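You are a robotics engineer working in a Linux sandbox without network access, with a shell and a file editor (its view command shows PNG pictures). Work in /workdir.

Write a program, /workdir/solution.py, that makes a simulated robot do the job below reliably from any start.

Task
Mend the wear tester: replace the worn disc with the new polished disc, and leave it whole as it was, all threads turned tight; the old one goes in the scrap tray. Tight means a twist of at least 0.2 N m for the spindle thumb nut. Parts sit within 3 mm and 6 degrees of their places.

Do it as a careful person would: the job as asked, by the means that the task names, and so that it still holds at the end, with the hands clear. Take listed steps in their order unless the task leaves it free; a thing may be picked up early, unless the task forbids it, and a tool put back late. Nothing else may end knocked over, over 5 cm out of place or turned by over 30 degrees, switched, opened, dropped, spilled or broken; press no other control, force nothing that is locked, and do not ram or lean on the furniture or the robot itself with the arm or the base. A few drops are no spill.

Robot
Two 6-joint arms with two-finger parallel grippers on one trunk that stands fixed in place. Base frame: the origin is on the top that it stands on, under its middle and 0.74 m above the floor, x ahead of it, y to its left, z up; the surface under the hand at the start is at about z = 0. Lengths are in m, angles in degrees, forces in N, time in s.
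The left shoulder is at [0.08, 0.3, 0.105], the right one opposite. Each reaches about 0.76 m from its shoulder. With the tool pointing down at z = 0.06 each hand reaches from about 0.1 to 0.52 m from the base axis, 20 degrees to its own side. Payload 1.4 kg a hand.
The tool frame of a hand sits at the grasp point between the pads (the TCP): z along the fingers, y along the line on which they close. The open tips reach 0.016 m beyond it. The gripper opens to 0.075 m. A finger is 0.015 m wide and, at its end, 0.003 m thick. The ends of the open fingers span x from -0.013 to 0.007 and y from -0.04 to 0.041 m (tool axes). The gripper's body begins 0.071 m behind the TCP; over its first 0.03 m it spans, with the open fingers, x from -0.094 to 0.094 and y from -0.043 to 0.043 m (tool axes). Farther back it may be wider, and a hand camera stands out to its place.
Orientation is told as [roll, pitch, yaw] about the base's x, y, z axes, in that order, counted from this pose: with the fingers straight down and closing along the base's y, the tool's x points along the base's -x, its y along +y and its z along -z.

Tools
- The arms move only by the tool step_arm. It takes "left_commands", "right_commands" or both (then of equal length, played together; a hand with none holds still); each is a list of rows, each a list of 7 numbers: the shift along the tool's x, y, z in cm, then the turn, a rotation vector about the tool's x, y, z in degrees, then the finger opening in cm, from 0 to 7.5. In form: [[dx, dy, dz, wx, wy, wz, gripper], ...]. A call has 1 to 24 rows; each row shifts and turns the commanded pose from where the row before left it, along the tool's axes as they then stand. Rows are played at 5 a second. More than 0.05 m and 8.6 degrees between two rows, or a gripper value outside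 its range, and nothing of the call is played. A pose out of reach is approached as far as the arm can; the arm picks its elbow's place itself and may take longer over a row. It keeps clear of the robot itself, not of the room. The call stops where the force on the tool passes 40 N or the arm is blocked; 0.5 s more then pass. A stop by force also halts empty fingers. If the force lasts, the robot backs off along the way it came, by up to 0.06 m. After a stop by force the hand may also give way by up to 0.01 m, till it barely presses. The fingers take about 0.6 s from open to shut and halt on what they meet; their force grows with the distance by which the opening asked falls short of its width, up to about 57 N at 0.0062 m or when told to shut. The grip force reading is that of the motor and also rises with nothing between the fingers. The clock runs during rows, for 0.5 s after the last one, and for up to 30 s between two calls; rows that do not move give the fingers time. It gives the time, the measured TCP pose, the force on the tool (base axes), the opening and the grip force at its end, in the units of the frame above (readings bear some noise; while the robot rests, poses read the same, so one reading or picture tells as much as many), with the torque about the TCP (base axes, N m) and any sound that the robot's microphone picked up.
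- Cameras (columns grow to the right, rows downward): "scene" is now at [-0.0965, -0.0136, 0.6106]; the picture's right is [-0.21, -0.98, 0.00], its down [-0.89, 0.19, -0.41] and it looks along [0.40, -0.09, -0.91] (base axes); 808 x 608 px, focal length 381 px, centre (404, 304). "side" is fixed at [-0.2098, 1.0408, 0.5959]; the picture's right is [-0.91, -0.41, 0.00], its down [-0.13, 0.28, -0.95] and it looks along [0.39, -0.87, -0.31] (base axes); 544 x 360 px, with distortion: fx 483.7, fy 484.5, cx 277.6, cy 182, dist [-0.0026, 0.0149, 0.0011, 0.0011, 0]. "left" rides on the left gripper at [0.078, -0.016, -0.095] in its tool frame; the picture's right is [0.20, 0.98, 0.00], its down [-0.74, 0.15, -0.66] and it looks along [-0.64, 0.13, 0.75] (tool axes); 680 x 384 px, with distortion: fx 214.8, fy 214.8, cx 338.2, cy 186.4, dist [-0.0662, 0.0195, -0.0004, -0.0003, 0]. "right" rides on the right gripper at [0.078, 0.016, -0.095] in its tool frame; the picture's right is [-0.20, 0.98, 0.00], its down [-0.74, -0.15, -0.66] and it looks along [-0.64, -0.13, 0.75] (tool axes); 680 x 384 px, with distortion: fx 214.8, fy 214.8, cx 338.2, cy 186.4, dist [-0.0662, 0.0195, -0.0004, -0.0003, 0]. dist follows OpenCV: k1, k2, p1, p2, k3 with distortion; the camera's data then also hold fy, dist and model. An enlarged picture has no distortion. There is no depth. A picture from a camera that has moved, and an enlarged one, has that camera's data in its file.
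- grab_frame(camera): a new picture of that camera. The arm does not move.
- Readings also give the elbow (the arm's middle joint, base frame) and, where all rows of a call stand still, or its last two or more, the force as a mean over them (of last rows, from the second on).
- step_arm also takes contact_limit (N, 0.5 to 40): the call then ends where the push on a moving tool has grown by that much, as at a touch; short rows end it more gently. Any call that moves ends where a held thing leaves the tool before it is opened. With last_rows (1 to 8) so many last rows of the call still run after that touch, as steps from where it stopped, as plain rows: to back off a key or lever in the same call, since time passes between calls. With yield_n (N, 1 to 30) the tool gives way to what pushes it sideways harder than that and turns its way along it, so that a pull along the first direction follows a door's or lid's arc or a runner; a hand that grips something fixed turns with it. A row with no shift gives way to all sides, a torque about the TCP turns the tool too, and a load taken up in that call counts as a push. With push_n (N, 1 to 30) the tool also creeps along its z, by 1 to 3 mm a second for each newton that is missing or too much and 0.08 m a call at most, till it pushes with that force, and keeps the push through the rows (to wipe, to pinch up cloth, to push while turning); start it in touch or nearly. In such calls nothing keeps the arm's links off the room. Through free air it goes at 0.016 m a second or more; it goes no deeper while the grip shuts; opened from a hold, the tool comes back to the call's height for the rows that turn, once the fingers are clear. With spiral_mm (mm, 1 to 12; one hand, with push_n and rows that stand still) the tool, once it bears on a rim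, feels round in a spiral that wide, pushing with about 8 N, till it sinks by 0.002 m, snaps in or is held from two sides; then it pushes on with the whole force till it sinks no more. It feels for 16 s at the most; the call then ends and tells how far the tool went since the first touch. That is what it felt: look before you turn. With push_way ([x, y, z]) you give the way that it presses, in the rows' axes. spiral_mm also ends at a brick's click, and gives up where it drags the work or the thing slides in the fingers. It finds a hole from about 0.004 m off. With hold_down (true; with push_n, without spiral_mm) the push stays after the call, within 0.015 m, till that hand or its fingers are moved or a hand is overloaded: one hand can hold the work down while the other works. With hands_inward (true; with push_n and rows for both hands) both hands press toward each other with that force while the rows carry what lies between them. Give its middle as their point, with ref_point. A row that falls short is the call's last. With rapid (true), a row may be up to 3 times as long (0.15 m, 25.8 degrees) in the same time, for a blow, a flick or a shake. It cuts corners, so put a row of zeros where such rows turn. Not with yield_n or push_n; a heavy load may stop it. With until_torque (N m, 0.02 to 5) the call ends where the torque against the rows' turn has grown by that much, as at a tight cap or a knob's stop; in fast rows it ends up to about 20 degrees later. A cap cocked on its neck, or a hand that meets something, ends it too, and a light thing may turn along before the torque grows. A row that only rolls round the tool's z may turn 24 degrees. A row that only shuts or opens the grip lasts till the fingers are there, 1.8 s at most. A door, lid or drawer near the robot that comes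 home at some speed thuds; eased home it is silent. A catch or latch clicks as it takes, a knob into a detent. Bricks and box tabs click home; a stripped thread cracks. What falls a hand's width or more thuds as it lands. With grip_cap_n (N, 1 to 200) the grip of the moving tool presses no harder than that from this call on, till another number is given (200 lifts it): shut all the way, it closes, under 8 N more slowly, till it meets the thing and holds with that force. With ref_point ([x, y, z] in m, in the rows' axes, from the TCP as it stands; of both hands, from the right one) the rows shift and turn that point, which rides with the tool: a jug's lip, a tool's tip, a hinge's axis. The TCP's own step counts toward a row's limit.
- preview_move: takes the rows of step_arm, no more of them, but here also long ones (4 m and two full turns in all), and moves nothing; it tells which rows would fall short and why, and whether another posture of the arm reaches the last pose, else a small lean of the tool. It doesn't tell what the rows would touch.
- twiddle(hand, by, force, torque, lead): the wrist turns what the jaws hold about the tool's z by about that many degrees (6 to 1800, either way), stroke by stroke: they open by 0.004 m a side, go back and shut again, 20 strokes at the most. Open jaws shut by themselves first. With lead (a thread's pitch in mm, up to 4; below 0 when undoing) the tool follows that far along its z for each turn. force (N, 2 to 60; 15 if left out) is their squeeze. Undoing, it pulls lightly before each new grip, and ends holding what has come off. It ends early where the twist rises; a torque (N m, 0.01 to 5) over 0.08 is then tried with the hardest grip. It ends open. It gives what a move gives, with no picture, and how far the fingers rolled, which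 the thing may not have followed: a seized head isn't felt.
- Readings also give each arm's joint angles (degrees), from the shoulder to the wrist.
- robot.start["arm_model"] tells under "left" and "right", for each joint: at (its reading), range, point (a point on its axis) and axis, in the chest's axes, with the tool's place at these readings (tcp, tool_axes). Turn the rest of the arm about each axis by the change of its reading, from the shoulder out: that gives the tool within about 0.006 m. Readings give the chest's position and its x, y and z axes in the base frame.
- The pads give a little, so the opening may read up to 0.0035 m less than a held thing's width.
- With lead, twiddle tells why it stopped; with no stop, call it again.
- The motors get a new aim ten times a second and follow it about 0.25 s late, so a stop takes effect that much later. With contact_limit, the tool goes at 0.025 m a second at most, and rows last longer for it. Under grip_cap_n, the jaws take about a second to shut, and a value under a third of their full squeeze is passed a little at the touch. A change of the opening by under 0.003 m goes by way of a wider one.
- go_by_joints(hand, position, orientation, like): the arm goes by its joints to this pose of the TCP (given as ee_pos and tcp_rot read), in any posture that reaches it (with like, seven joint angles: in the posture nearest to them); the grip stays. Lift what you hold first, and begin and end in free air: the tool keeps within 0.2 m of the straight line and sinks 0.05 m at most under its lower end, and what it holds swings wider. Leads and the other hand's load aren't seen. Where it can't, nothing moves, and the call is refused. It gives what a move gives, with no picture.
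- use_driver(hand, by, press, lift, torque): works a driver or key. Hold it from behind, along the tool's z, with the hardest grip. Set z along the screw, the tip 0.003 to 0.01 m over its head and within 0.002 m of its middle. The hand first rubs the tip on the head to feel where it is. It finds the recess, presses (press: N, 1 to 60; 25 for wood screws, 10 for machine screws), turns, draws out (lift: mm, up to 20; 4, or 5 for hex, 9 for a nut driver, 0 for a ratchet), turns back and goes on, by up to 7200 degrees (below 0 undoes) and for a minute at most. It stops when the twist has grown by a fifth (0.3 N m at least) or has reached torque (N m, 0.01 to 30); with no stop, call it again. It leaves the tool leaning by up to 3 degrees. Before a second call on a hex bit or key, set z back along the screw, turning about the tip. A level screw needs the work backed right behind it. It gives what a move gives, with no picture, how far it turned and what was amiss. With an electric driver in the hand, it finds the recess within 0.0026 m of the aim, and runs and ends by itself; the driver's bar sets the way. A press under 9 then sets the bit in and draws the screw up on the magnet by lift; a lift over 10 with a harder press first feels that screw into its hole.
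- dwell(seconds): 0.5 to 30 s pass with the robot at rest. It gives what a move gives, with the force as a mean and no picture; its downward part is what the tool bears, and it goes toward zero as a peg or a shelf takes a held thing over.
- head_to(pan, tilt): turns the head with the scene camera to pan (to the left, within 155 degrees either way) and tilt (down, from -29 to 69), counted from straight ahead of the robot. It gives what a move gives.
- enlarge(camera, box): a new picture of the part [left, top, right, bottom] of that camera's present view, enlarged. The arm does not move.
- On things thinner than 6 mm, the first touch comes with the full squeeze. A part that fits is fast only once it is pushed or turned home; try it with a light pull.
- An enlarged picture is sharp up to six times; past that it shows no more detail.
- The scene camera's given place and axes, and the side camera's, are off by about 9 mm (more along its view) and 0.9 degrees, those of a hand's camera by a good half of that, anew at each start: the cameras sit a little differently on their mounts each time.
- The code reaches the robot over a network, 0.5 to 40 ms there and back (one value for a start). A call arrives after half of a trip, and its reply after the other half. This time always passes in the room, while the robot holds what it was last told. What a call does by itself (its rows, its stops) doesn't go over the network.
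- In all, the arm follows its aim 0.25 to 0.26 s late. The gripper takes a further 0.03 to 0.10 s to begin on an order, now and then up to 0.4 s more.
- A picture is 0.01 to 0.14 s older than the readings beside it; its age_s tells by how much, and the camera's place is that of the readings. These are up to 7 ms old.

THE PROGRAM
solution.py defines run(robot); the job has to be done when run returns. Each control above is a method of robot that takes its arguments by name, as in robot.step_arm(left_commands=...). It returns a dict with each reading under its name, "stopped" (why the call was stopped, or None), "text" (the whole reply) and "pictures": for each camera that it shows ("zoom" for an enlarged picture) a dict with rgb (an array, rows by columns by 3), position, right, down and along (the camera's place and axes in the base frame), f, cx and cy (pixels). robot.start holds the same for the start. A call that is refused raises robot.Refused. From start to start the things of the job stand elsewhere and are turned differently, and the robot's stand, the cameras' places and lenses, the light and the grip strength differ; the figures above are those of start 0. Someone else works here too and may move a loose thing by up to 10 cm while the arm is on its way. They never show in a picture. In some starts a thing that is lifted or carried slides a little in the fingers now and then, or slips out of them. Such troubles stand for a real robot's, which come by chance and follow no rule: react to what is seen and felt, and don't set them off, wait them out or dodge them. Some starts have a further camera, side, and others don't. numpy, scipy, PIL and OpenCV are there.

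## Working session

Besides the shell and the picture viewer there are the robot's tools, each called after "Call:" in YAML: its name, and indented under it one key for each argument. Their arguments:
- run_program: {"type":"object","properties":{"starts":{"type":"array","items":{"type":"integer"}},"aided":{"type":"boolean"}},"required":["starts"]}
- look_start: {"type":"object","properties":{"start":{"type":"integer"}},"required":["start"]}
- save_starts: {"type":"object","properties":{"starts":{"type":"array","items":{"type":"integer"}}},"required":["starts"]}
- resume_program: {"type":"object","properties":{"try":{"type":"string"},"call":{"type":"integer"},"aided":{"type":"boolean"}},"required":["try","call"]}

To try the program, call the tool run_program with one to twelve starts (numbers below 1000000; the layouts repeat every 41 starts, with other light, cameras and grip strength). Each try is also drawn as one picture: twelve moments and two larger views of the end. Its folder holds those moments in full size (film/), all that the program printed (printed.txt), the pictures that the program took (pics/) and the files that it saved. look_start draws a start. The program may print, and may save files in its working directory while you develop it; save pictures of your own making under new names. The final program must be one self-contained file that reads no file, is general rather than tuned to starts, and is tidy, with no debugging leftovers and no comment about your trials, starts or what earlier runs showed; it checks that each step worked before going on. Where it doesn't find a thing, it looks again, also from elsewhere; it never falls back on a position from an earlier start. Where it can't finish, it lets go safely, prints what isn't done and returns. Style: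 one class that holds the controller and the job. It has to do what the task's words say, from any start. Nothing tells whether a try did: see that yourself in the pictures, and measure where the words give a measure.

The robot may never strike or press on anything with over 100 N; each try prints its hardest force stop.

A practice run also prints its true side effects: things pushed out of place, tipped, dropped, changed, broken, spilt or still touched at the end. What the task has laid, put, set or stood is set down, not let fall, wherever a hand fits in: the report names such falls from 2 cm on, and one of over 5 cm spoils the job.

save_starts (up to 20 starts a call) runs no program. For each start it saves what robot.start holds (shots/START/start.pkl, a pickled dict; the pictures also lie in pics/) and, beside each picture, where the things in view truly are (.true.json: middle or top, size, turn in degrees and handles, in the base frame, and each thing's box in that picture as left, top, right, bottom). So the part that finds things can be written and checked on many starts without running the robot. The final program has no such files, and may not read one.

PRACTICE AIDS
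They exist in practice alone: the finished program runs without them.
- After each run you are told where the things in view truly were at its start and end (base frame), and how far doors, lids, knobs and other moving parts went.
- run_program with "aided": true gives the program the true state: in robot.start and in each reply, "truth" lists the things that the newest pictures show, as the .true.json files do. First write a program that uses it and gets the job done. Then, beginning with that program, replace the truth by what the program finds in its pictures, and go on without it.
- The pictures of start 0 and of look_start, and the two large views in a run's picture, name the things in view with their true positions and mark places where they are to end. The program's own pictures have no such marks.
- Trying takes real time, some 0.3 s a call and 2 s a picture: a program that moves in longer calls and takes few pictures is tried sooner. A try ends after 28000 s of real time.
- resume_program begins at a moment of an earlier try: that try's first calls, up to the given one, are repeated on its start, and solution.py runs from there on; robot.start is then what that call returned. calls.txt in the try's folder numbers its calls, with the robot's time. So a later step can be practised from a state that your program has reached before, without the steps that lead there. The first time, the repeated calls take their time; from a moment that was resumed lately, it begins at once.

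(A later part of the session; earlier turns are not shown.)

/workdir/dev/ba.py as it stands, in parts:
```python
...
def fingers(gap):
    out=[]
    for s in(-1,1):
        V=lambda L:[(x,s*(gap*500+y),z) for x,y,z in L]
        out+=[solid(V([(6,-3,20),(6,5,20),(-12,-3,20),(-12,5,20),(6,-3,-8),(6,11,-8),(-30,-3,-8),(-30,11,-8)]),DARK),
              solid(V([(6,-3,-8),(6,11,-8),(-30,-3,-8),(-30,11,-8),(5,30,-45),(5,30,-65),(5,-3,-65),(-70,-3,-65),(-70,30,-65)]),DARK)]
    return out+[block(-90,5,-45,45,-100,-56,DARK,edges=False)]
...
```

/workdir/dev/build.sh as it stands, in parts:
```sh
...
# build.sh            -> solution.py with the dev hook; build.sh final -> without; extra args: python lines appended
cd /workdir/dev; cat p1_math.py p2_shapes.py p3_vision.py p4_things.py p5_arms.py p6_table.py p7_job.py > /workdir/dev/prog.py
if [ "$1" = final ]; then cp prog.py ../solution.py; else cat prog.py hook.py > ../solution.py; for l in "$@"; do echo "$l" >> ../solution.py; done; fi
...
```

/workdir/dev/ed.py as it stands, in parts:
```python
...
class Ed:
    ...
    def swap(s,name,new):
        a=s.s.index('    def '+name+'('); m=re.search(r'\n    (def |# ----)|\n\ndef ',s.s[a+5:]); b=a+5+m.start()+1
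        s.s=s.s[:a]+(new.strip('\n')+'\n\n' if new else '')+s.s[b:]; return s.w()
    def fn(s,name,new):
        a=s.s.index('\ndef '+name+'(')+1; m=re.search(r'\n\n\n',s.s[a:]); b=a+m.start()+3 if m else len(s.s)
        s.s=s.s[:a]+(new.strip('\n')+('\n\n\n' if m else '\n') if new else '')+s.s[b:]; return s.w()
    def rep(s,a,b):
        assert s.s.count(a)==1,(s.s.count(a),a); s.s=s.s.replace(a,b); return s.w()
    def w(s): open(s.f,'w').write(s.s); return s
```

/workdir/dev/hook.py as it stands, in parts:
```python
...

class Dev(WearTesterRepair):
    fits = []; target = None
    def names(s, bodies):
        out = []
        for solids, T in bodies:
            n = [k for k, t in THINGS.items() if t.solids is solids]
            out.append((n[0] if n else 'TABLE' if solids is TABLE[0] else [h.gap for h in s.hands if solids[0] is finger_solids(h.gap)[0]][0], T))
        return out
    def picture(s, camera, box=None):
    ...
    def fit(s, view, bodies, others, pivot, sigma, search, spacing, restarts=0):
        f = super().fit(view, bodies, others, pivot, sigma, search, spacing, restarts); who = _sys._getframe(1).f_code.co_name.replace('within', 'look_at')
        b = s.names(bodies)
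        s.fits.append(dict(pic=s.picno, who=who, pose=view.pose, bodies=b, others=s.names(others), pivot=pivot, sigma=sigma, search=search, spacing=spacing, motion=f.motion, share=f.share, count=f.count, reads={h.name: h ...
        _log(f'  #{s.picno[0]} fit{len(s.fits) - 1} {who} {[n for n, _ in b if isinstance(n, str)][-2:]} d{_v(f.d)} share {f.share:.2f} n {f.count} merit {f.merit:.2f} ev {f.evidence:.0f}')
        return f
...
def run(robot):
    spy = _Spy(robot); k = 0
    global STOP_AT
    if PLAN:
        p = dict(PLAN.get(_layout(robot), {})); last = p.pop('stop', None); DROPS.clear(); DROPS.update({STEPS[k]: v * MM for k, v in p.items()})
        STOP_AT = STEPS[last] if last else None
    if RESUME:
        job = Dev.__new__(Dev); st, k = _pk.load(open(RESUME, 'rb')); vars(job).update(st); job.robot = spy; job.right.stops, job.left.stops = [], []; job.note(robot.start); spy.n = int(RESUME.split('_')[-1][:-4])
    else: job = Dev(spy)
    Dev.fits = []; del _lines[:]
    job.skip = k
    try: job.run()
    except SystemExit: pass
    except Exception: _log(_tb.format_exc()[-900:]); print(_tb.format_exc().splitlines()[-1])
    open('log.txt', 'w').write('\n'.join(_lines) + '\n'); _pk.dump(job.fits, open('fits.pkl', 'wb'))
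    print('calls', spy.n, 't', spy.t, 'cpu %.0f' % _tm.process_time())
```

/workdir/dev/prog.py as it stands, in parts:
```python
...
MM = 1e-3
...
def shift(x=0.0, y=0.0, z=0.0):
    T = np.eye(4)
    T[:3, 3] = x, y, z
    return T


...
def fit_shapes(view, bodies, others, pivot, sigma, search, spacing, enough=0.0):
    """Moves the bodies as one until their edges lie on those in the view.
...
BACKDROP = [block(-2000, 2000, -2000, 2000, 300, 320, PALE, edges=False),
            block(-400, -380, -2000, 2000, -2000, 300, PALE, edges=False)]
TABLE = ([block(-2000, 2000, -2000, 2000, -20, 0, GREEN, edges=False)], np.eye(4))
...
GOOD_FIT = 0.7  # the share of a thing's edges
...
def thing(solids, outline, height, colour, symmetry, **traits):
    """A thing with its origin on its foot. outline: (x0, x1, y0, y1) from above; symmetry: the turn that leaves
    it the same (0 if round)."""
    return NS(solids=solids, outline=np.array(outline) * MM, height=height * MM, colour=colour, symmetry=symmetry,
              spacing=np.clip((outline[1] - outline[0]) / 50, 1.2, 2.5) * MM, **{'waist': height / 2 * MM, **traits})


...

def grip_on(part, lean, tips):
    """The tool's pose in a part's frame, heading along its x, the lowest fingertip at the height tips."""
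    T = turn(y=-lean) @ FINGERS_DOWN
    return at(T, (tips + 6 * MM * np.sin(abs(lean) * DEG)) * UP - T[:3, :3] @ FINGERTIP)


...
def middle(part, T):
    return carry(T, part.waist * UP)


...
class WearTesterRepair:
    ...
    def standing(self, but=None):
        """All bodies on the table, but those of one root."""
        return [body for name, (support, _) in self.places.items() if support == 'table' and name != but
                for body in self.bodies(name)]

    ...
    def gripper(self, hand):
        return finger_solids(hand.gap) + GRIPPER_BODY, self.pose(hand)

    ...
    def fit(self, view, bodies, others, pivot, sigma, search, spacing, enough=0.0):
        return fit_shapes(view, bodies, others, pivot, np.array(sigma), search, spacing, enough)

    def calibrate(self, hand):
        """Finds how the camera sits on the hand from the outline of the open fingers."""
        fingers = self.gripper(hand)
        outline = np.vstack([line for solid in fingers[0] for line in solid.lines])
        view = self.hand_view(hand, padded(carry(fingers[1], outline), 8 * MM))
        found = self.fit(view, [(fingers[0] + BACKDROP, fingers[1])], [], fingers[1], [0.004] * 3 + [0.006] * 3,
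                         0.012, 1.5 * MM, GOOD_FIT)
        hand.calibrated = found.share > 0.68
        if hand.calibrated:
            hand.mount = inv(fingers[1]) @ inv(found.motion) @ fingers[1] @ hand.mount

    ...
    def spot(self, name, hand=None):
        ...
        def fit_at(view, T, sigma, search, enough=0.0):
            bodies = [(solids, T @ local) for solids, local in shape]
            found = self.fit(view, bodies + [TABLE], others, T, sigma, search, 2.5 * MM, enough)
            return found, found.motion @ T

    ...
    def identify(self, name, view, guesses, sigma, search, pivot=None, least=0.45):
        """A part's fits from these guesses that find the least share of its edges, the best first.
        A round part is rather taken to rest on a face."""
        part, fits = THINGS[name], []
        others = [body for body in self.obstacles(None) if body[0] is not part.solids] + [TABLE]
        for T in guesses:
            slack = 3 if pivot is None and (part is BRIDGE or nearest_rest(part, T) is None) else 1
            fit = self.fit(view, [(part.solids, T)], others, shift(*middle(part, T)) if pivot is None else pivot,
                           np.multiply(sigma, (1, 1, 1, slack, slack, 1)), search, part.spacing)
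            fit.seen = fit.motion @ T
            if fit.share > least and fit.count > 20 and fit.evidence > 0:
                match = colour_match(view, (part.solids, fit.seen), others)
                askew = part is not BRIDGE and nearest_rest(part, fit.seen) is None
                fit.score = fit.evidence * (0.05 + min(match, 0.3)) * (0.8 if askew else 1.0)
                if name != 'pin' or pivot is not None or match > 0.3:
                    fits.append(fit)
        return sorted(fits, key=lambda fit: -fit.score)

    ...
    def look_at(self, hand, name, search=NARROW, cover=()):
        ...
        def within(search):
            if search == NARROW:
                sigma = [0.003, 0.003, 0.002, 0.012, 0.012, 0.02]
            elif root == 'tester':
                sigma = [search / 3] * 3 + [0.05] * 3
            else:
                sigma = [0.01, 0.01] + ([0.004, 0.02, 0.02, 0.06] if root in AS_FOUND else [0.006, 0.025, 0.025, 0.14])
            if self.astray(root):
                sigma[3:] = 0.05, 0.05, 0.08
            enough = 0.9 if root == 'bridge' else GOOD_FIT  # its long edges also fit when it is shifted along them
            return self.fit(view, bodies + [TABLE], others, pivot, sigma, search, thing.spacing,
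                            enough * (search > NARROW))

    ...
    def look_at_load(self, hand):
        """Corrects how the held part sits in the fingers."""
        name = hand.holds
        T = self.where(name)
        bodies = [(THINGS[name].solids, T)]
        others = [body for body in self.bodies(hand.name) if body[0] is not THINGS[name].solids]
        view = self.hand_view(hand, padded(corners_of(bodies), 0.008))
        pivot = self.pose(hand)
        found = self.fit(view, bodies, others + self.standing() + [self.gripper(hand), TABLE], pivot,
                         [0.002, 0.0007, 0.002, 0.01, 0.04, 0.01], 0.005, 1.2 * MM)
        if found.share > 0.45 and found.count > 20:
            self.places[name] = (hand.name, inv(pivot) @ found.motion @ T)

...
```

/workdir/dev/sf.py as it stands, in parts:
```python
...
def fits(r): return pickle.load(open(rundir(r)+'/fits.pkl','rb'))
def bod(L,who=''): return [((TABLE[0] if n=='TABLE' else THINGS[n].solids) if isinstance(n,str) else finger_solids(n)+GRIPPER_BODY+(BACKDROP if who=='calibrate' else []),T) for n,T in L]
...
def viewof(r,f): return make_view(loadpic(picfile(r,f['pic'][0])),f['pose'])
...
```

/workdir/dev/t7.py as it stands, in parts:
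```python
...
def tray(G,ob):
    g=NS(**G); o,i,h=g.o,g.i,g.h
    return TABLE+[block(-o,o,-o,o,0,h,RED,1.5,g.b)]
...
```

```bash
cd /workdir/dev; python3 - <<'E'
from ed import Ed
import re
Ed('p1_math.py').fn('wrap','')
p=Ed('p1_math.py'); p.s='''"""Mends the wear tester: swaps its worn disc for the polished one and puts the worn one in the scrap tray.

Things are found by fitting their shapes to the edges in the cameras' pictures. Lengths are in m and angles in
degrees, unless told otherwise.
"""
'''+p.s; p.w()
Ed('p4_things.py').rep('def grip_on(part, lean, tips):','def grip_on(lean, tips):')
j=Ed('p7_job.py'); j.rep('grip_on(part, lean, tips)','grip_on(lean, tips)'); j.swap('fit','')
j.rep("""        found = self.fit(view, [(fingers[0] + BACKDROP, fingers[1])], [], fingers[1], [0.004] * 3 + [0.006] * 3,
                         0.012, 1.5 * MM, GOOD_FIT)""","""        found = fit_shapes(view, [(fingers[0] + BACKDROP, fingers[1])], [], fingers[1], [0.004] * 3 + [0.006] * 3,
                           0.012, 1.5 * MM, GOOD_FIT)""")
j.rep("found = self.fit(view, bodies + [TABLE], others, T,","found = fit_shapes(view, bodies + [TABLE], others, T,")
j.rep("""            fit = self.fit(view, [(part.solids, T)], others, shift(*middle(part, T)) if pivot is None else pivot,
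                           np.multiply""","""            fit = fit_shapes(view, [(part.solids, T)], others, shift(*middle(part, T)) if pivot is None else pivot,
                             np.multiply""")
j.rep("""            return self.fit(view, bodies + [TABLE], others, pivot, sigma, search, thing.spacing,
                            enough""","""            return fit_shapes(view, bodies + [TABLE], others, pivot, sigma, search, thing.spacing,
                              enough""")
j.rep("""        found = self.fit(view, bodies, others + self.standing() + [self.gripper(hand), TABLE], pivot,
                         [0.002,""","""        found = fit_shapes(view, bodies, others + self.standing() + [self.gripper(hand), TABLE], pivot,
                           [0.002,""")
assert 'self.fit(' not in j.s
h=Ed('hook.py')
h.rep("f = super().fit(view, bodies, others, pivot, sigma, search, spacing, restarts); who = _sys._getframe(1)","f = _fit_shapes(view, bodies, others, pivot, sigma, search, spacing, restarts); who = _sys._getframe(2)")
h.rep("class Dev(WearTesterRepair):","_fit_shapes = fit_shapes\ndef fit_shapes(*a): return Dev.me.fit(*a)\n\n\nclass Dev(WearTesterRepair):")
h.rep("    job.skip = k\n","    job.skip = k; Dev.me = job\n")
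E
grep -n "sigma" p3_vision.py; grep -n "wrap(" p?_*.py hook.py; grep -n "grip_on" p?_*.py hook.py; ./build.sh final; awk 'length>120' prog.py; head -20 ../solution.py; grep -n -B3 "^# ----" ../solution.py | head -50; python3 - <<'E'
import sys; sys.path.insert(0,'/workdir/dev')
from sf import *
f=fits('042_start327'); 
for k in (0,5,16,20):
    x=f[k]; v=viewof('042_start327',x)
    r=fit_shapes(v,bod(x['bodies'],x['who']),bod(x['others']),x['pivot'],list(x['sigma']),x['search'],x['spacing'],0.99); print(x['who'],round(r.share,2),round(x['share'],2))
E
```

```text
181:def fit_shapes(view, bodies, others, pivot, sigma, search, spacing, enough=0.0):
184:    sigma is the expected error (3 shifts, 3 turns in the pivot's frame) and search the farthest
188:    prior = np.diag(1 / np.square(sigma))
225:    for d in np.random.default_rng(0).normal(0, 1.5, (12, 6)) * sigma:
p4_things.py:130:def grip_on(lean, tips):
p7_job.py:648:            grip = grip_on(lean, tips)
"""Mends the wear tester: swaps its worn disc for the polished one and puts the worn one in the scrap tray.

Things are found by fitting their shapes to the edges in the cameras' pictures. Lengths are in m and angles in
degrees, unless told otherwise.
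"""
from contextlib import contextmanager
from functools import lru_cache
from itertools import islice, product
from types import SimpleNamespace as NS

import cv2
import numpy as np
from scipy.ndimage import distance_transform_edt, gaussian_filter1d, maximum_filter
from scipy.spatial import ConvexHull
from scipy.spatial.distance import cdist
from scipy.spatial.transform import Rotation

MM = 1e-3
DEG = np.pi / 180
UP = np.array([0.0, 0.0, 1.0])
21-FINGERS_DOWN = np.diag([-1.0, 1.0, -1.0, 1.0])
22-
23-
24:# ---------------------------------------------------------------- poses (4 x 4 matrices)
--
104-    return at(T, A[:3, 3] + s * (B[:3, 3] - A[:3, 3]))
105-
106-
107:# ---------------------------------------------------------------- shapes (given in mm)
--
185-    s = np.clip((points - a) @ (b - a) / max((b - a) @ (b - a), 1e-9), 0, 1)
186-    return np.linalg.norm(points - a - np.outer(s, b - a), axis=1)
187-
188:# ---------------------------------------------------------------- fitting shapes to pictures
--
655-                return NS(tool=tool, tilt=rest + off, rest=rest)
656-    return None
657-
658:# ---------------------------------------------------------------- the arms
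--
728-    return from_polar(arm, [bearing, 0.2, 0.21, -20, 0, roll])
729-
730-
731:# ---------------------------------------------------------------- the table seen from above
--
892-            yield from (frame @ shift(slide) @ way for slide in slides for way in lies(BRIDGE))
893-
894-
895:# ---------------------------------------------------------------- the job
fit_at 0.49 0.49
fit_at 0.35 0.33
look_at 0.85 0.85
look_at 0.91 0.91
```

```bash
cd /workdir/dev; sed -i '1s/^/\n/' p3_vision.py p5_arms.py; ./build.sh final; grep -n -B3 "^# ---.*\(fitting\|the arms\)" ../solution.py; sed -n '/^def fit_shapes/,/^@lru/p' ../solution.py | tail -12; mkdir -p bak47; cp p?_*.py hook.py bak47/; cp ../solution.py bak47/final.py; tail -4 ../solution.py; md5sum ../solution.py
```

```text
186-    return np.linalg.norm(points - a - np.outer(s, b - a), axis=1)
187-
188-
189:# ---------------------------------------------------------------- fitting shapes to pictures
--
657-    return None
658-
659-
660:# ---------------------------------------------------------------- the arms
            starts += [d + gain @ s for s in likely_shifts(view, edges, reach, 3) if np.abs(s).max() > 2]
        best = max((refine(start, (7, 5, 3.5)) for start in starts), key=lambda found: found.merit)
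        return refine(best.d, (3, 2.5, 2))

    best = attempt(np.zeros(6))
    for d in np.random.default_rng(0).normal(0, 1.5, (12, 6)) * sigma:
        if best.share < enough:
            best = max(best, attempt(d), key=lambda found: found.evidence)
    return best


@lru_cache


def run(robot):
    WearTesterRepair(robot).run()
fb7167b4374ed9e79d5bd0cc189b7058  ../solution.py
```

Call:
run_program:
  starts: [410,412,414,416,418,420,422,426,430,444,446,448]

```text
start 410: the program ran to its end; ended at 632 s after 378 calls; force stops 0; side effects: none; picture: runs/047_start410/film.png
truly, at the start (base frame, m): wear tester base middle [0.256, -0.151, 0.055], turned -114.0 degrees; polished disc middle [0.181, -0.378, 0.02], turned -100.0 degrees; clamp washer middle [0.265, -0.144, 0.07], turned -114.0 degrees; pin bridge middle [0.262, -0.152, 0.105], turned -114.0 degrees; wear pin middle [0.256, -0.165, 0.117], turned -114.0 degrees; pin weight middle [0.256, -0.165, 0.148], turned -114.0 degrees; spindle thumb nut middle [0.265, -0.144, 0.081], turned -114.0 degrees; worn disc middle [0.265, -0.144, 0.062], turned -114.0 degrees; scrap tray floor top [0.353, 0.082, 0.004], turned -109.0 degrees; leaflet middle [0.521, -0.497, 0.133], turned -90.0 degrees; scrap tray middle [0.353, 0.082, 0.014], turned -109.0 degrees; disc stand middle [0.181, -0.378, 0.012], turned -100.0 degrees
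truly, at the end (base frame, m): wear tester base middle [0.256, -0.151, 0.055], turned -114.0 degrees; polished disc middle [0.265, -0.144, 0.062], turned 36.0 degrees; clamp washer middle [0.265, -0.144, 0.07], turned -124.0 degrees; pin bridge middle [0.261, -0.152, 0.105], turned -114.0 degrees; wear pin middle [0.255, -0.165, 0.117], turned -114.0 degrees; pin weight middle [0.255, -0.165, 0.148], turned -104.0 degrees; spindle thumb nut middle [0.265, -0.144, 0.081], turned -103.0 degrees; worn disc middle [0.361, 0.081, 0.008], turned -100.0 degrees; scrap tray floor top [0.353, 0.082, 0.004], turned -109.0 degrees; disc stand middle [0.18, -0.377, 0.012], turned -100.0 degrees; leaflet middle [0.521, -0.497, 0.133], turned -90.0 degrees

start 412: the program ran to its end; ended at 598 s after 385 calls; force stops 0; side effects: none; picture: runs/047_start412/film.png
truly, at the start (base frame, m): wear tester base middle [0.328, -0.147, 0.055], turned -89.0 degrees; polished disc middle [0.311, -0.35, 0.02], turned -109.0 degrees; clamp washer middle [0.333, -0.137, 0.07], turned -89.0 degrees; pin bridge middle [0.333, -0.145, 0.105], turned -89.0 degrees; wear pin middle [0.334, -0.16, 0.117], turned -89.0 degrees; pin weight middle [0.334, -0.16, 0.148], turned -89.0 degrees; spindle thumb nut middle [0.333, -0.137, 0.081], turned -89.0 degrees; worn disc middle [0.333, -0.137, 0.062], turned -89.0 degrees; scrap tray floor top [0.358, 0.163, 0.004], turned -58.0 degrees; leaflet middle [0.524, -0.385, 0.133], turned -86.0 degrees; disc stand middle [0.311, -0.35, 0.012], turned -109.0 degrees; scrap tray middle [0.358, 0.163, 0.014], turned -58.0 degrees
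truly, at the end (base frame, m): wear tester base middle [0.328, -0.147, 0.055], turned -89.0 degrees; polished disc middle [0.333, -0.137, 0.062], turned -29.0 degrees; clamp washer middle [0.333, -0.137, 0.07], turned -88.0 degrees; pin bridge middle [0.334, -0.145, 0.105], turned -89.0 degrees; wear pin middle [0.334, -0.16, 0.117], turned -89.0 degrees; pin weight middle [0.335, -0.16, 0.148], turned -79.0 degrees; spindle thumb nut middle [0.333, -0.137, 0.081], turned 81.0 degrees; worn disc middle [0.364, 0.163, 0.008], turned -48.0 degrees; scrap tray floor top [0.358, 0.163, 0.004], turned -58.0 degrees; disc stand middle [0.31, -0.35, 0.012], turned -109.0 degrees; leaflet middle [0.524, -0.385, 0.133], turned -86.0 degrees; scrap tray middle [0.358, 0.163, 0.014], turned -58.0 degrees

start 414: the program ran to its end; ended at 610 s after 381 calls; force stops 0; side effects: none; picture: runs/047_start414/film.png
truly, at the start (base frame, m): wear tester base middle [0.229, -0.047, 0.055], turned -118.0 degrees; polished disc middle [0.363, -0.274, 0.02], turned -53.0 degrees; clamp washer middle [0.239, -0.041, 0.07], turned -118.0 degrees; pin bridge middle [0.235, -0.048, 0.105], turned -118.0 degrees; wear pin middle [0.228, -0.061, 0.117], turned -118.0 degrees; pin weight middle [0.228, -0.061, 0.148], turned -118.0 degrees; spindle thumb nut middle [0.239, -0.041, 0.081], turned -118.0 degrees; worn disc middle [0.239, -0.041, 0.062], turned -118.0 degrees; scrap tray floor top [0.336, 0.18, 0.004], turned -64.0 degrees; disc stand middle [0.363, -0.274, 0.012], turned -53.0 degrees; leaflet middle [0.553, -0.353, 0.133], turned -91.0 degrees; scrap tray middle [0.336, 0.18, 0.014], turned -64.0 degrees
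truly, at the end (base frame, m): wear tester base middle [0.23, -0.047, 0.055], turned -118.0 degrees; polished disc middle [0.239, -0.041, 0.062], turned 2.0 degrees; clamp washer middle [0.239, -0.041, 0.07], turned -78.0 degrees; pin bridge middle [0.234, -0.048, 0.105], turned -118.0 degrees; wear pin middle [0.227, -0.06, 0.117], turned -111.0 degrees; pin weight middle [0.228, -0.06, 0.148], turned -111.0 degrees; spindle thumb nut middle [0.239, -0.041, 0.081], turned 18.0 degrees; worn disc middle [0.337, 0.181, 0.008], turned -64.0 degrees; scrap tray floor top [0.336, 0.18, 0.004], turned -64.0 degrees; disc stand middle [0.361, -0.274, 0.012], turned -53.0 degrees; yellow exposure panel middle [0.236, -0.793, 0.068], turned -90.0 degrees; scrap tray middle [0.336, 0.18, 0.014], turned -64.0 degrees; purple exposure panel middle [0.308, -0.793, 0.068], turned -90.0 degrees; leaflet middle [0.553, -0.353, 0.133], turned -91.0 degrees; green exposure panel middle [0.236, -0.855, 0.068], turned -90.0 degrees; red exposure panel middle [0.308, -0.855, 0.068], turned -90.0 degrees

start 416: the program ran to its end; ended at 649 s after 389 calls; force stops 0; side effects: none; picture: runs/047_start416/film.png
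truly, at the start (base frame, m): wear tester base middle [0.354, -0.135, 0.055], turned -75.0 degrees; polished disc middle [0.177, -0.295, 0.02], turned -115.0 degrees; clamp washer middle [0.356, -0.124, 0.07], turned -75.0 degrees; pin bridge middle [0.358, -0.132, 0.105], turned -75.0 degrees; wear pin middle [0.362, -0.146, 0.117], turned -75.0 degrees; pin weight middle [0.362, -0.146, 0.148], turned -75.0 degrees; spindle thumb nut middle [0.356, -0.124, 0.081], turned -75.0 degrees; worn disc middle [0.356, -0.124, 0.062], turned -75.0 degrees; scrap tray floor top [0.257, 0.151, 0.004], turned -76.0 degrees; leaflet middle [0.561, -0.366, 0.133], turned -91.0 degrees; scrap tray middle [0.257, 0.151, 0.014], turned -76.0 degrees; disc stand middle [0.177, -0.295, 0.012], turned -115.0 degrees
truly, at the end (base frame, m): wear tester base middle [0.354, -0.135, 0.055], turned -75.0 degrees; polished disc middle [0.356, -0.124, 0.062], turned 94.0 degrees; clamp washer middle [0.356, -0.124, 0.07], turned -74.0 degrees; pin bridge middle [0.358, -0.131, 0.105], turned -75.0 degrees; wear pin middle [0.363, -0.146, 0.117], turned -76.0 degrees; pin weight middle [0.364, -0.147, 0.148], turned -76.0 degrees; spindle thumb nut middle [0.356, -0.124, 0.081], turned 83.0 degrees; worn disc middle [0.258, 0.151, 0.008], turned -46.0 degrees; scrap tray floor top [0.257, 0.151, 0.004], turned -76.0 degrees; disc stand middle [0.177, -0.294, 0.012], turned -115.0 degrees; scrap tray middle [0.257, 0.151, 0.014], turned -76.0 degrees; leaflet middle [0.561, -0.366, 0.133], turned -91.0 degrees; yellow exposure panel middle [0.236, -0.893, 0.068], turned -90.0 degrees

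start 418: the program ran to its end; ended at 674 s after 409 calls; force stops 0; side effects: none; picture: runs/047_start418/film.png
truly, at the start (base frame, m): wear tester base middle [0.326, -0.107, 0.055], turned -114.0 degrees; polished disc middle [0.271, -0.33, 0.02], turned -120.0 degrees; clamp washer middle [0.334, -0.1, 0.07], turned -114.0 degrees; pin bridge middle [0.331, -0.107, 0.105], turned -114.0 degrees; wear pin middle [0.325, -0.121, 0.117], turned -114.0 degrees; pin weight middle [0.325, -0.121, 0.148], turned -114.0 degrees; spindle thumb nut middle [0.334, -0.1, 0.081], turned -114.0 degrees; worn disc middle [0.334, -0.1, 0.062], turned -114.0 degrees; scrap tray floor top [0.291, 0.121, 0.004], turned -96.0 degrees; leaflet middle [0.56, -0.327, 0.133], turned -86.0 degrees; disc stand middle [0.271, -0.33, 0.012], turned -120.0 degrees; scrap tray middle [0.291, 0.121, 0.014], turned -96.0 degrees
truly, at the end (base frame, m): wear tester base middle [0.326, -0.107, 0.055], turned -114.0 degrees; polished disc middle [0.334, -0.1, 0.062], turned -104.0 degrees; clamp washer middle [0.334, -0.1, 0.07], turned -105.0 degrees; pin bridge middle [0.331, -0.107, 0.105], turned -114.0 degrees; wear pin middle [0.325, -0.121, 0.117], turned -107.0 degrees; pin weight middle [0.326, -0.122, 0.148], turned -117.0 degrees; spindle thumb nut middle [0.334, -0.1, 0.081], turned 49.0 degrees; worn disc middle [0.294, 0.121, 0.008], turned -87.0 degrees; scrap tray floor top [0.291, 0.121, 0.004], turned -96.0 degrees; disc stand middle [0.269, -0.329, 0.012], turned -120.0 degrees; leaflet middle [0.56, -0.327, 0.133], turned -86.0 degrees; scrap tray middle [0.291, 0.121, 0.014], turned -96.0 degrees
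Setback: the bridge slipped out of the fingers

start 420: the program ran to its end; ended at 631 s after 388 calls; force stops 0; side effects: none; picture: runs/047_start420/film.png
truly, at the start (base frame, m): wear tester base middle [0.339, -0.107, 0.055], turned -71.0 degrees; polished disc middle [0.333, -0.346, 0.02], turned -57.0 degrees; clamp washer middle [0.341, -0.096, 0.07], turned -71.0 degrees; pin bridge middle [0.343, -0.103, 0.105], turned -71.0 degrees; wear pin middle [0.348, -0.117, 0.117], turned -71.0 degrees; pin weight middle [0.348, -0.117, 0.148], turned -71.0 degrees; spindle thumb nut middle [0.341, -0.096, 0.081], turned -71.0 degrees; worn disc middle [0.341, -0.096, 0.062], turned -71.0 degrees; scrap tray floor top [0.389, 0.166, 0.004], turned -100.0 degrees; disc stand middle [0.333, -0.346, 0.012], turned -57.0 degrees; scrap tray middle [0.389, 0.166, 0.014], turned -100.0 degrees; leaflet middle [0.565, -0.39, 0.133], turned -95.0 degrees
truly, at the end (base frame, m): wear tester base middle [0.339, -0.107, 0.055], turned -71.0 degrees; polished disc middle [0.34, -0.096, 0.062], turned 43.0 degrees; clamp washer middle [0.34, -0.096, 0.07], turned -69.0 degrees; pin bridge middle [0.344, -0.103, 0.105], turned -71.0 degrees; wear pin middle [0.349, -0.118, 0.117], turned -71.0 degrees; pin weight middle [0.35, -0.119, 0.148], turned -71.0 degrees; spindle thumb nut middle [0.341, -0.096, 0.081], turned 95.0 degrees; worn disc middle [0.388, 0.159, 0.008], turned -68.0 degrees; scrap tray floor top [0.387, 0.161, 0.004], turned -100.0 degrees; disc stand middle [0.332, -0.345, 0.012], turned -57.0 degrees; scrap tray middle [0.387, 0.161, 0.014], turned -100.0 degrees; leaflet middle [0.565, -0.39, 0.133], turned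 -95.0 degrees; yellow exposure panel middle [0.236, -0.843, 0.068], turned -90.0 degrees; purple exposure panel middle [0.308, -0.843, 0.068], turned -90.0 degrees

start 422: the program ran to its end; ended at 712 s after 417 calls; force stops 0; side effects: none; picture: runs/047_start422/film.png
truly, at the start (base frame, m): wear tester base middle [0.262, -0.04, 0.055], turned -97.0 degrees; polished disc middle [0.232, -0.324, 0.02], turned -116.0 degrees; clamp washer middle [0.268, -0.03, 0.07], turned -97.0 degrees; pin bridge middle [0.267, -0.038, 0.105], turned -97.0 degrees; wear pin middle [0.265, -0.053, 0.117], turned -97.0 degrees; pin weight middle [0.265, -0.053, 0.148], turned -97.0 degrees; spindle thumb nut middle [0.268, -0.03, 0.081], turned -97.0 degrees; worn disc middle [0.268, -0.03, 0.062], turned -97.0 degrees; scrap tray floor top [0.129, 0.166, 0.004], turned -88.0 degrees; disc stand middle [0.232, -0.324, 0.012], turned -116.0 degrees; leaflet middle [0.456, -0.402, 0.133], turned -89.0 degrees; scrap tray middle [0.129, 0.166, 0.014], turned -88.0 degrees
truly, at the end (base frame, m): wear tester base middle [0.262, -0.04, 0.055], turned -97.0 degrees; polished disc middle [0.268, -0.03, 0.062], turned 14.0 degrees; clamp washer middle [0.268, -0.03, 0.07], turned -107.0 degrees; pin bridge middle [0.268, -0.038, 0.105], turned -97.0 degrees; wear pin middle [0.266, -0.053, 0.117], turned -96.0 degrees; pin weight middle [0.268, -0.052, 0.148], turned 164.0 degrees; spindle thumb nut middle [0.268, -0.03, 0.081], turned 73.0 degrees; worn disc middle [0.134, 0.159, 0.008], turned -58.0 degrees; scrap tray floor top [0.129, 0.166, 0.004], turned -88.0 degrees; disc stand middle [0.231, -0.324, 0.012], turned -116.0 degrees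; leaflet middle [0.456, -0.402, 0.133], turned -89.0 degrees; scrap tray middle [0.129, 0.166, 0.014], turned -88.0 degrees; purple exposure panel middle [0.208, -0.843, 0.068], turned -90.0 degrees; yellow exposure panel middle [0.136, -0.843, 0.068], turned -90.0 degrees
Setback: the weight is not where it was
Setback: the weight did not go home

start 426: the program ran to its end; ended at 633 s after 394 calls; force stops 0; side effects: none; picture: runs/047_start426/film.png
truly, at the start (base frame, m): wear tester base middle [0.245, 0.009, 0.055], turned -78.0 degrees; polished disc middle [0.331, -0.237, 0.02], turned -98.0 degrees; clamp washer middle [0.248, 0.019, 0.07], turned -78.0 degrees; pin bridge middle [0.25, 0.012, 0.105], turned -78.0 degrees; wear pin middle [0.253, -0.003, 0.117], turned -78.0 degrees; pin weight middle [0.253, -0.003, 0.148], turned -78.0 degrees; spindle thumb nut middle [0.248, 0.019, 0.081], turned -78.0 degrees; worn disc middle [0.248, 0.019, 0.062], turned -78.0 degrees; scrap tray floor top [0.426, 0.126, 0.004], turned -71.0 degrees; disc stand middle [0.331, -0.237, 0.012], turned -98.0 degrees; leaflet middle [0.53, -0.209, 0.133], turned -99.0 degrees; scrap tray middle [0.426, 0.126, 0.014], turned -71.0 degrees
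truly, at the end (base frame, m): wear tester base middle [0.245, 0.009, 0.055], turned -78.0 degrees; polished disc middle [0.248, 0.019, 0.062], turned -8.0 degrees; clamp washer middle [0.248, 0.019, 0.07], turned -88.0 degrees; pin bridge middle [0.25, 0.011, 0.105], turned -78.0 degrees; wear pin middle [0.253, -0.004, 0.117], turned -79.0 degrees; pin weight middle [0.253, -0.005, 0.148], turned -80.0 degrees; spindle thumb nut middle [0.248, 0.019, 0.081], turned 38.0 degrees; worn disc middle [0.427, 0.127, 0.008], turned -40.0 degrees; scrap tray floor top [0.426, 0.126, 0.004], turned -71.0 degrees; disc stand middle [0.328, -0.238, 0.012], turned -98.0 degrees; yellow exposure panel middle [0.236, -0.793, 0.068], turned -90.0 degrees; purple exposure panel middle [0.308, -0.793, 0.068], turned -90.0 degrees; leaflet middle [0.53, -0.209, 0.133], turned -99.0 degrees

start 430: the program ran to its end; ended at 645 s after 397 calls; force stops 0; side effects: none; picture: runs/047_start430/film.png
truly, at the start (base frame, m): wear tester base middle [0.197, 0.0, 0.055], turned -68.0 degrees; polished disc middle [0.306, -0.283, 0.02], turned -96.0 degrees; clamp washer middle [0.198, 0.012, 0.07], turned -68.0 degrees; pin bridge middle [0.201, 0.004, 0.105], turned -68.0 degrees; wear pin middle [0.207, -0.01, 0.117], turned -68.0 degrees; pin weight middle [0.207, -0.01, 0.148], turned -68.0 degrees; spindle thumb nut middle [0.198, 0.012, 0.081], turned -68.0 degrees; worn disc middle [0.198, 0.012, 0.062], turned -68.0 degrees; scrap tray floor top [0.347, 0.264, 0.004], turned -72.0 degrees; scrap tray middle [0.347, 0.264, 0.014], turned -72.0 degrees; disc stand middle [0.306, -0.283, 0.012], turned -96.0 degrees; leaflet middle [0.562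, -0.335, 0.133], turned -94.0 degrees
truly, at the end (base frame, m): wear tester base middle [0.197, 0.0, 0.055], turned -68.0 degrees; polished disc middle [0.198, 0.011, 0.062], turned -8.0 degrees; clamp washer middle [0.198, 0.011, 0.07], turned -68.0 degrees; pin bridge middle [0.201, 0.004, 0.105], turned -67.0 degrees; wear pin middle [0.207, -0.009, 0.117], turned -67.0 degrees; pin weight middle [0.206, -0.009, 0.148], turned -68.0 degrees; spindle thumb nut middle [0.198, 0.012, 0.081], turned 54.0 degrees; worn disc middle [0.352, 0.267, 0.008], turned -23.0 degrees; scrap tray floor top [0.347, 0.265, 0.004], turned -72.0 degrees; disc stand middle [0.304, -0.283, 0.012], turned -96.0 degrees; scrap tray middle [0.347, 0.265, 0.014], turned -72.0 degrees; yellow exposure panel middle [0.236, -0.793, 0.068], turned -90.0 degrees; purple exposure panel middle [0.308, -0.793, 0.068], turned -90.0 degrees; leaflet middle [0.562, -0.335, 0.133], turned -94.0 degrees; green exposure panel middle [0.236, -0.855, 0.068], turned -90.0 degrees; red exposure panel middle [0.308, -0.855, 0.068], turned -90.0 degrees

start 444: the program ran to its end; ended at 654 s after 385 calls; force stops 0; side effects: none; picture: runs/047_start444/film.png
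truly, at the start (base frame, m): wear tester base middle [0.236, -0.14, 0.055], turned -38.0 degrees; polished disc middle [0.208, -0.376, 0.02], turned -88.0 degrees; clamp washer middle [0.231, -0.13, 0.07], turned -38.0 degrees; pin bridge middle [0.238, -0.135, 0.105], turned -38.0 degrees; wear pin middle [0.25, -0.144, 0.117], turned -38.0 degrees; pin weight middle [0.25, -0.144, 0.148], turned -38.0 degrees; spindle thumb nut middle [0.231, -0.13, 0.081], turned -38.0 degrees; worn disc middle [0.231, -0.13, 0.062], turned -38.0 degrees; scrap tray floor top [0.304, 0.135, 0.004], turned -59.0 degrees; leaflet middle [0.497, -0.421, 0.133], turned -92.0 degrees; scrap tray middle [0.304, 0.135, 0.014], turned -59.0 degrees; disc stand middle [0.208, -0.376, 0.012], turned -88.0 degrees
truly, at the end (base frame, m): wear tester base middle [0.236, -0.14, 0.055], turned -38.0 degrees; polished disc middle [0.231, -0.13, 0.062], turned 3.0 degrees; clamp washer middle [0.232, -0.13, 0.07], turned -37.0 degrees; pin bridge middle [0.238, -0.135, 0.105], turned -37.0 degrees; wear pin middle [0.25, -0.145, 0.117], turned -33.0 degrees; pin weight middle [0.25, -0.146, 0.148], turned -36.0 degrees; spindle thumb nut middle [0.231, -0.13, 0.081], turned -65.0 degrees; worn disc middle [0.307, 0.135, 0.008], turned 11.0 degrees; scrap tray floor top [0.304, 0.135, 0.004], turned -59.0 degrees; disc stand middle [0.206, -0.375, 0.012], turned -88.0 degrees; leaflet middle [0.497, -0.421, 0.133], turned -92.0 degrees; scrap tray middle [0.304, 0.135, 0.014], turned -59.0 degrees

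start 446: the program ran to its end; ended at 678 s after 400 calls; force stops 0; side effects: none; picture: runs/047_start446/film.png
truly, at the start (base frame, m): wear tester base middle [0.266, -0.111, 0.055], turned -57.0 degrees; polished disc middle [0.29, -0.397, 0.02], turned -63.0 degrees; clamp washer middle [0.265, -0.1, 0.07], turned -57.0 degrees; pin bridge middle [0.269, -0.107, 0.105], turned -57.0 degrees; wear pin middle [0.277, -0.119, 0.117], turned -57.0 degrees; pin weight middle [0.277, -0.119, 0.148], turned -57.0 degrees; spindle thumb nut middle [0.265, -0.1, 0.081], turned -57.0 degrees; worn disc middle [0.265, -0.1, 0.062], turned -57.0 degrees; scrap tray floor top [0.327, 0.125, 0.004], turned -117.0 degrees; leaflet middle [0.522, -0.424, 0.133], turned -87.0 degrees; disc stand middle [0.29, -0.397, 0.012], turned -63.0 degrees; scrap tray middle [0.327, 0.125, 0.014], turned -117.0 degrees
truly, at the end (base frame, m): wear tester base middle [0.266, -0.111, 0.055], turned -57.0 degrees; polished disc middle [0.265, -0.1, 0.062], turned 53.0 degrees; clamp washer middle [0.265, -0.1, 0.07], turned -77.0 degrees; pin bridge middle [0.269, -0.106, 0.105], turned -57.0 degrees; wear pin middle [0.277, -0.118, 0.117], turned -57.0 degrees; pin weight middle [0.277, -0.117, 0.148], turned -58.0 degrees; spindle thumb nut middle [0.265, -0.1, 0.081], turned 99.0 degrees; worn disc middle [0.337, 0.122, 0.008], turned -57.0 degrees; scrap tray floor top [0.327, 0.125, 0.004], turned -117.0 degrees; disc stand middle [0.287, -0.396, 0.012], turned -63.0 degrees; leaflet middle [0.522, -0.424, 0.133], turned -87.0 degrees; scrap tray middle [0.327, 0.125, 0.014], turned -117.0 degrees

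start 448: the program ran to its end; ended at 656 s after 399 calls; force stops 0; side effects: none; picture: runs/047_start448/film.png
truly, at the start (base frame, m): wear tester base middle [0.23, -0.039, 0.055], turned -97.0 degrees; polished disc middle [0.295, -0.273, 0.02], turned -110.0 degrees; clamp washer middle [0.236, -0.029, 0.07], turned -97.0 degrees; pin bridge middle [0.235, -0.037, 0.105], turned -97.0 degrees; wear pin middle [0.233, -0.052, 0.117], turned -97.0 degrees; pin weight middle [0.233, -0.052, 0.148], turned -97.0 degrees; spindle thumb nut middle [0.236, -0.029, 0.081], turned -97.0 degrees; worn disc middle [0.236, -0.029, 0.062], turned -97.0 degrees; scrap tray floor top [0.485, 0.159, 0.004], turned -75.0 degrees; leaflet middle [0.534, -0.32, 0.133], turned -93.0 degrees; disc stand middle [0.295, -0.273, 0.012], turned -110.0 degrees; scrap tray middle [0.485, 0.159, 0.014], turned -75.0 degrees
truly, at the end (base frame, m): wear tester base middle [0.23, -0.039, 0.055], turned -97.0 degrees; polished disc middle [0.236, -0.029, 0.062], turned -57.0 degrees; clamp washer middle [0.236, -0.029, 0.07], turned -108.0 degrees; pin bridge middle [0.235, -0.038, 0.105], turned -98.0 degrees; wear pin middle [0.233, -0.053, 0.117], turned -100.0 degrees; pin weight middle [0.233, -0.054, 0.148], turned -94.0 degrees; spindle thumb nut middle [0.236, -0.029, 0.081], turned -10.0 degrees; worn disc middle [0.483, 0.153, 0.008], turned -72.0 degrees; scrap tray floor top [0.485, 0.159, 0.004], turned -75.0 degrees; disc stand middle [0.292, -0.273, 0.012], turned -110.0 degrees; leaflet middle [0.534, -0.32, 0.133], turned -93.0 degrees; yellow exposure panel middle [0.236, -0.793, 0.068], turned -90.0 degrees; purple exposure panel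 middle [0.308, -0.793, 0.068], turned -90.0 degrees
```

```bash
cd /workdir && md5sum solution.py dev/bak47/final.py && wc -l solution.py && ls runs | tail -15 && ls runs/047_start422 && for s in 418 422; do echo == $s; cat runs/047_start$s/printed.txt; done
```

```text
fb7167b4374ed9e79d5bd0cc189b7058  solution.py
fb7167b4374ed9e79d5bd0cc189b7058  dev/bak47/final.py
2045 solution.py
044_start310
045_start310
046_start310
047_start410
047_start412
047_start414
047_start416
047_start418
047_start420
047_start422
047_start426
047_start430
047_start444
047_start446
047_start448
calls.txt
film
film.png
pics
printed.txt
solution.py
== 418
Setback: the bridge slipped out of the fingers
== 422
Setback: the weight is not where it was
Setback: the weight did not go home
```

View /workdir/runs/047_start422/film.png

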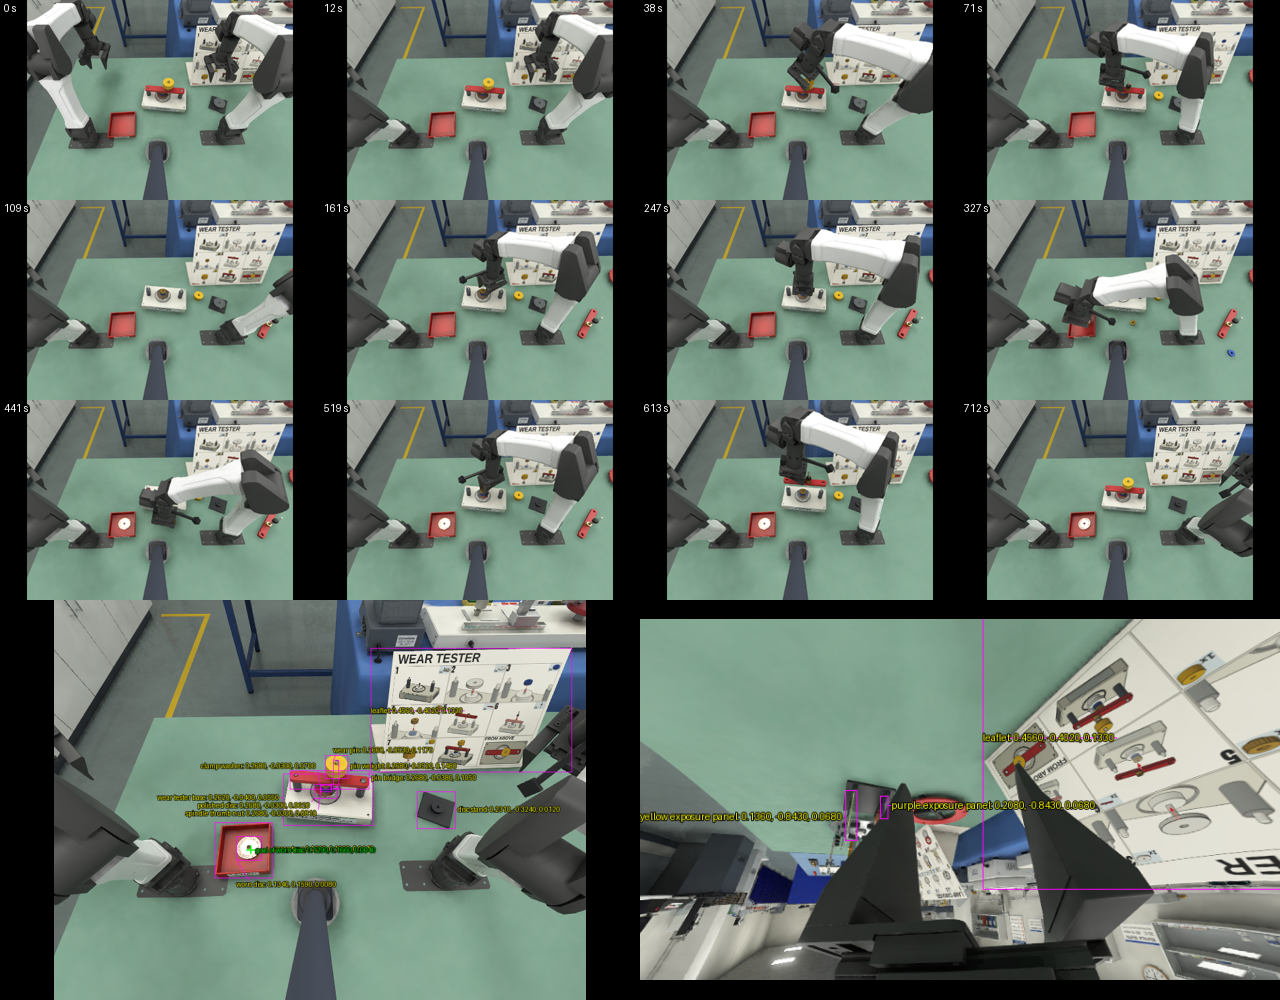

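View /workdir/runs/047_start418/film.png

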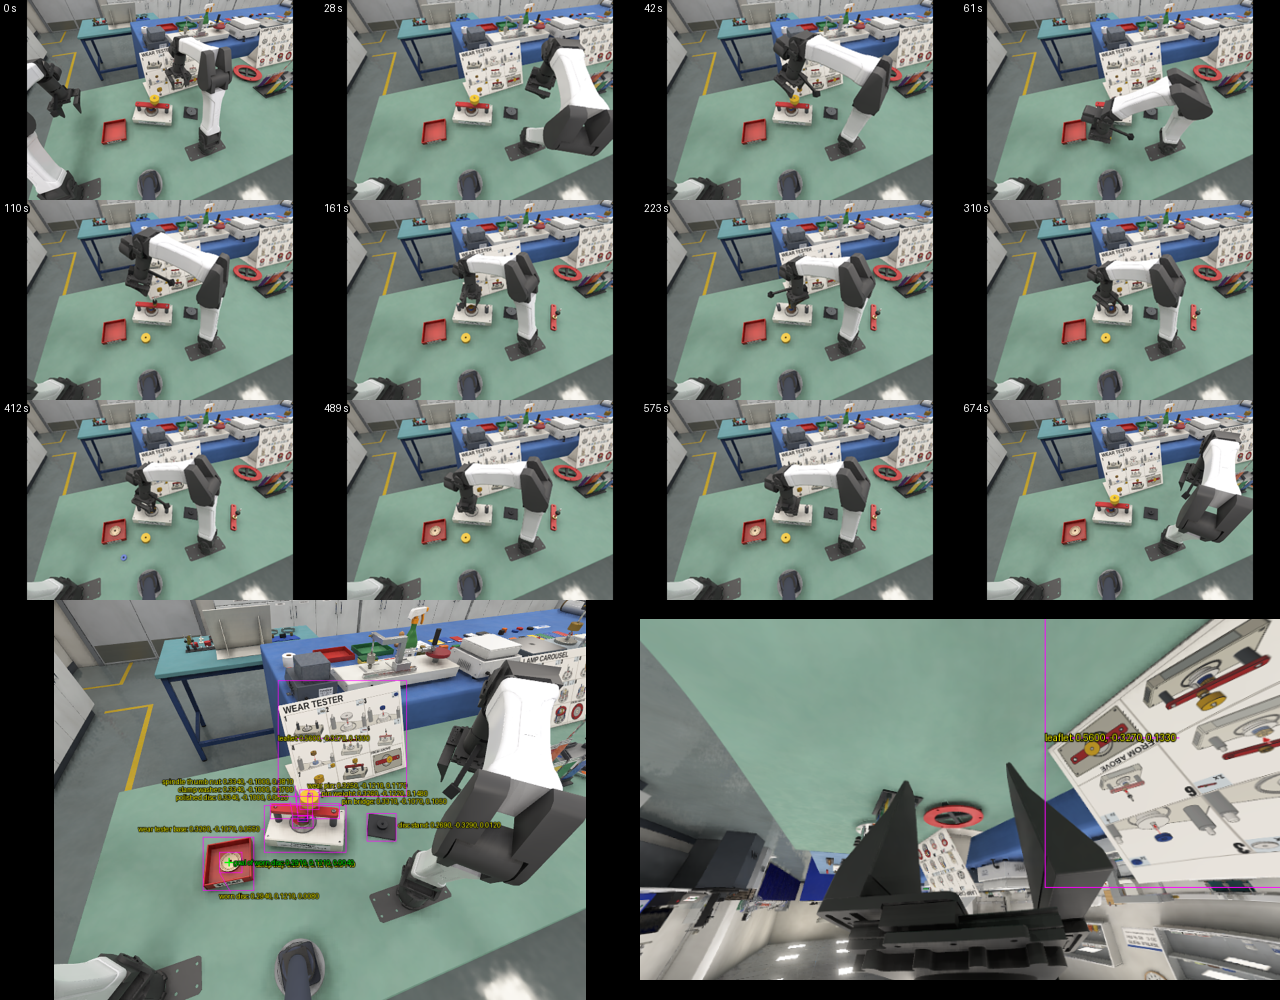

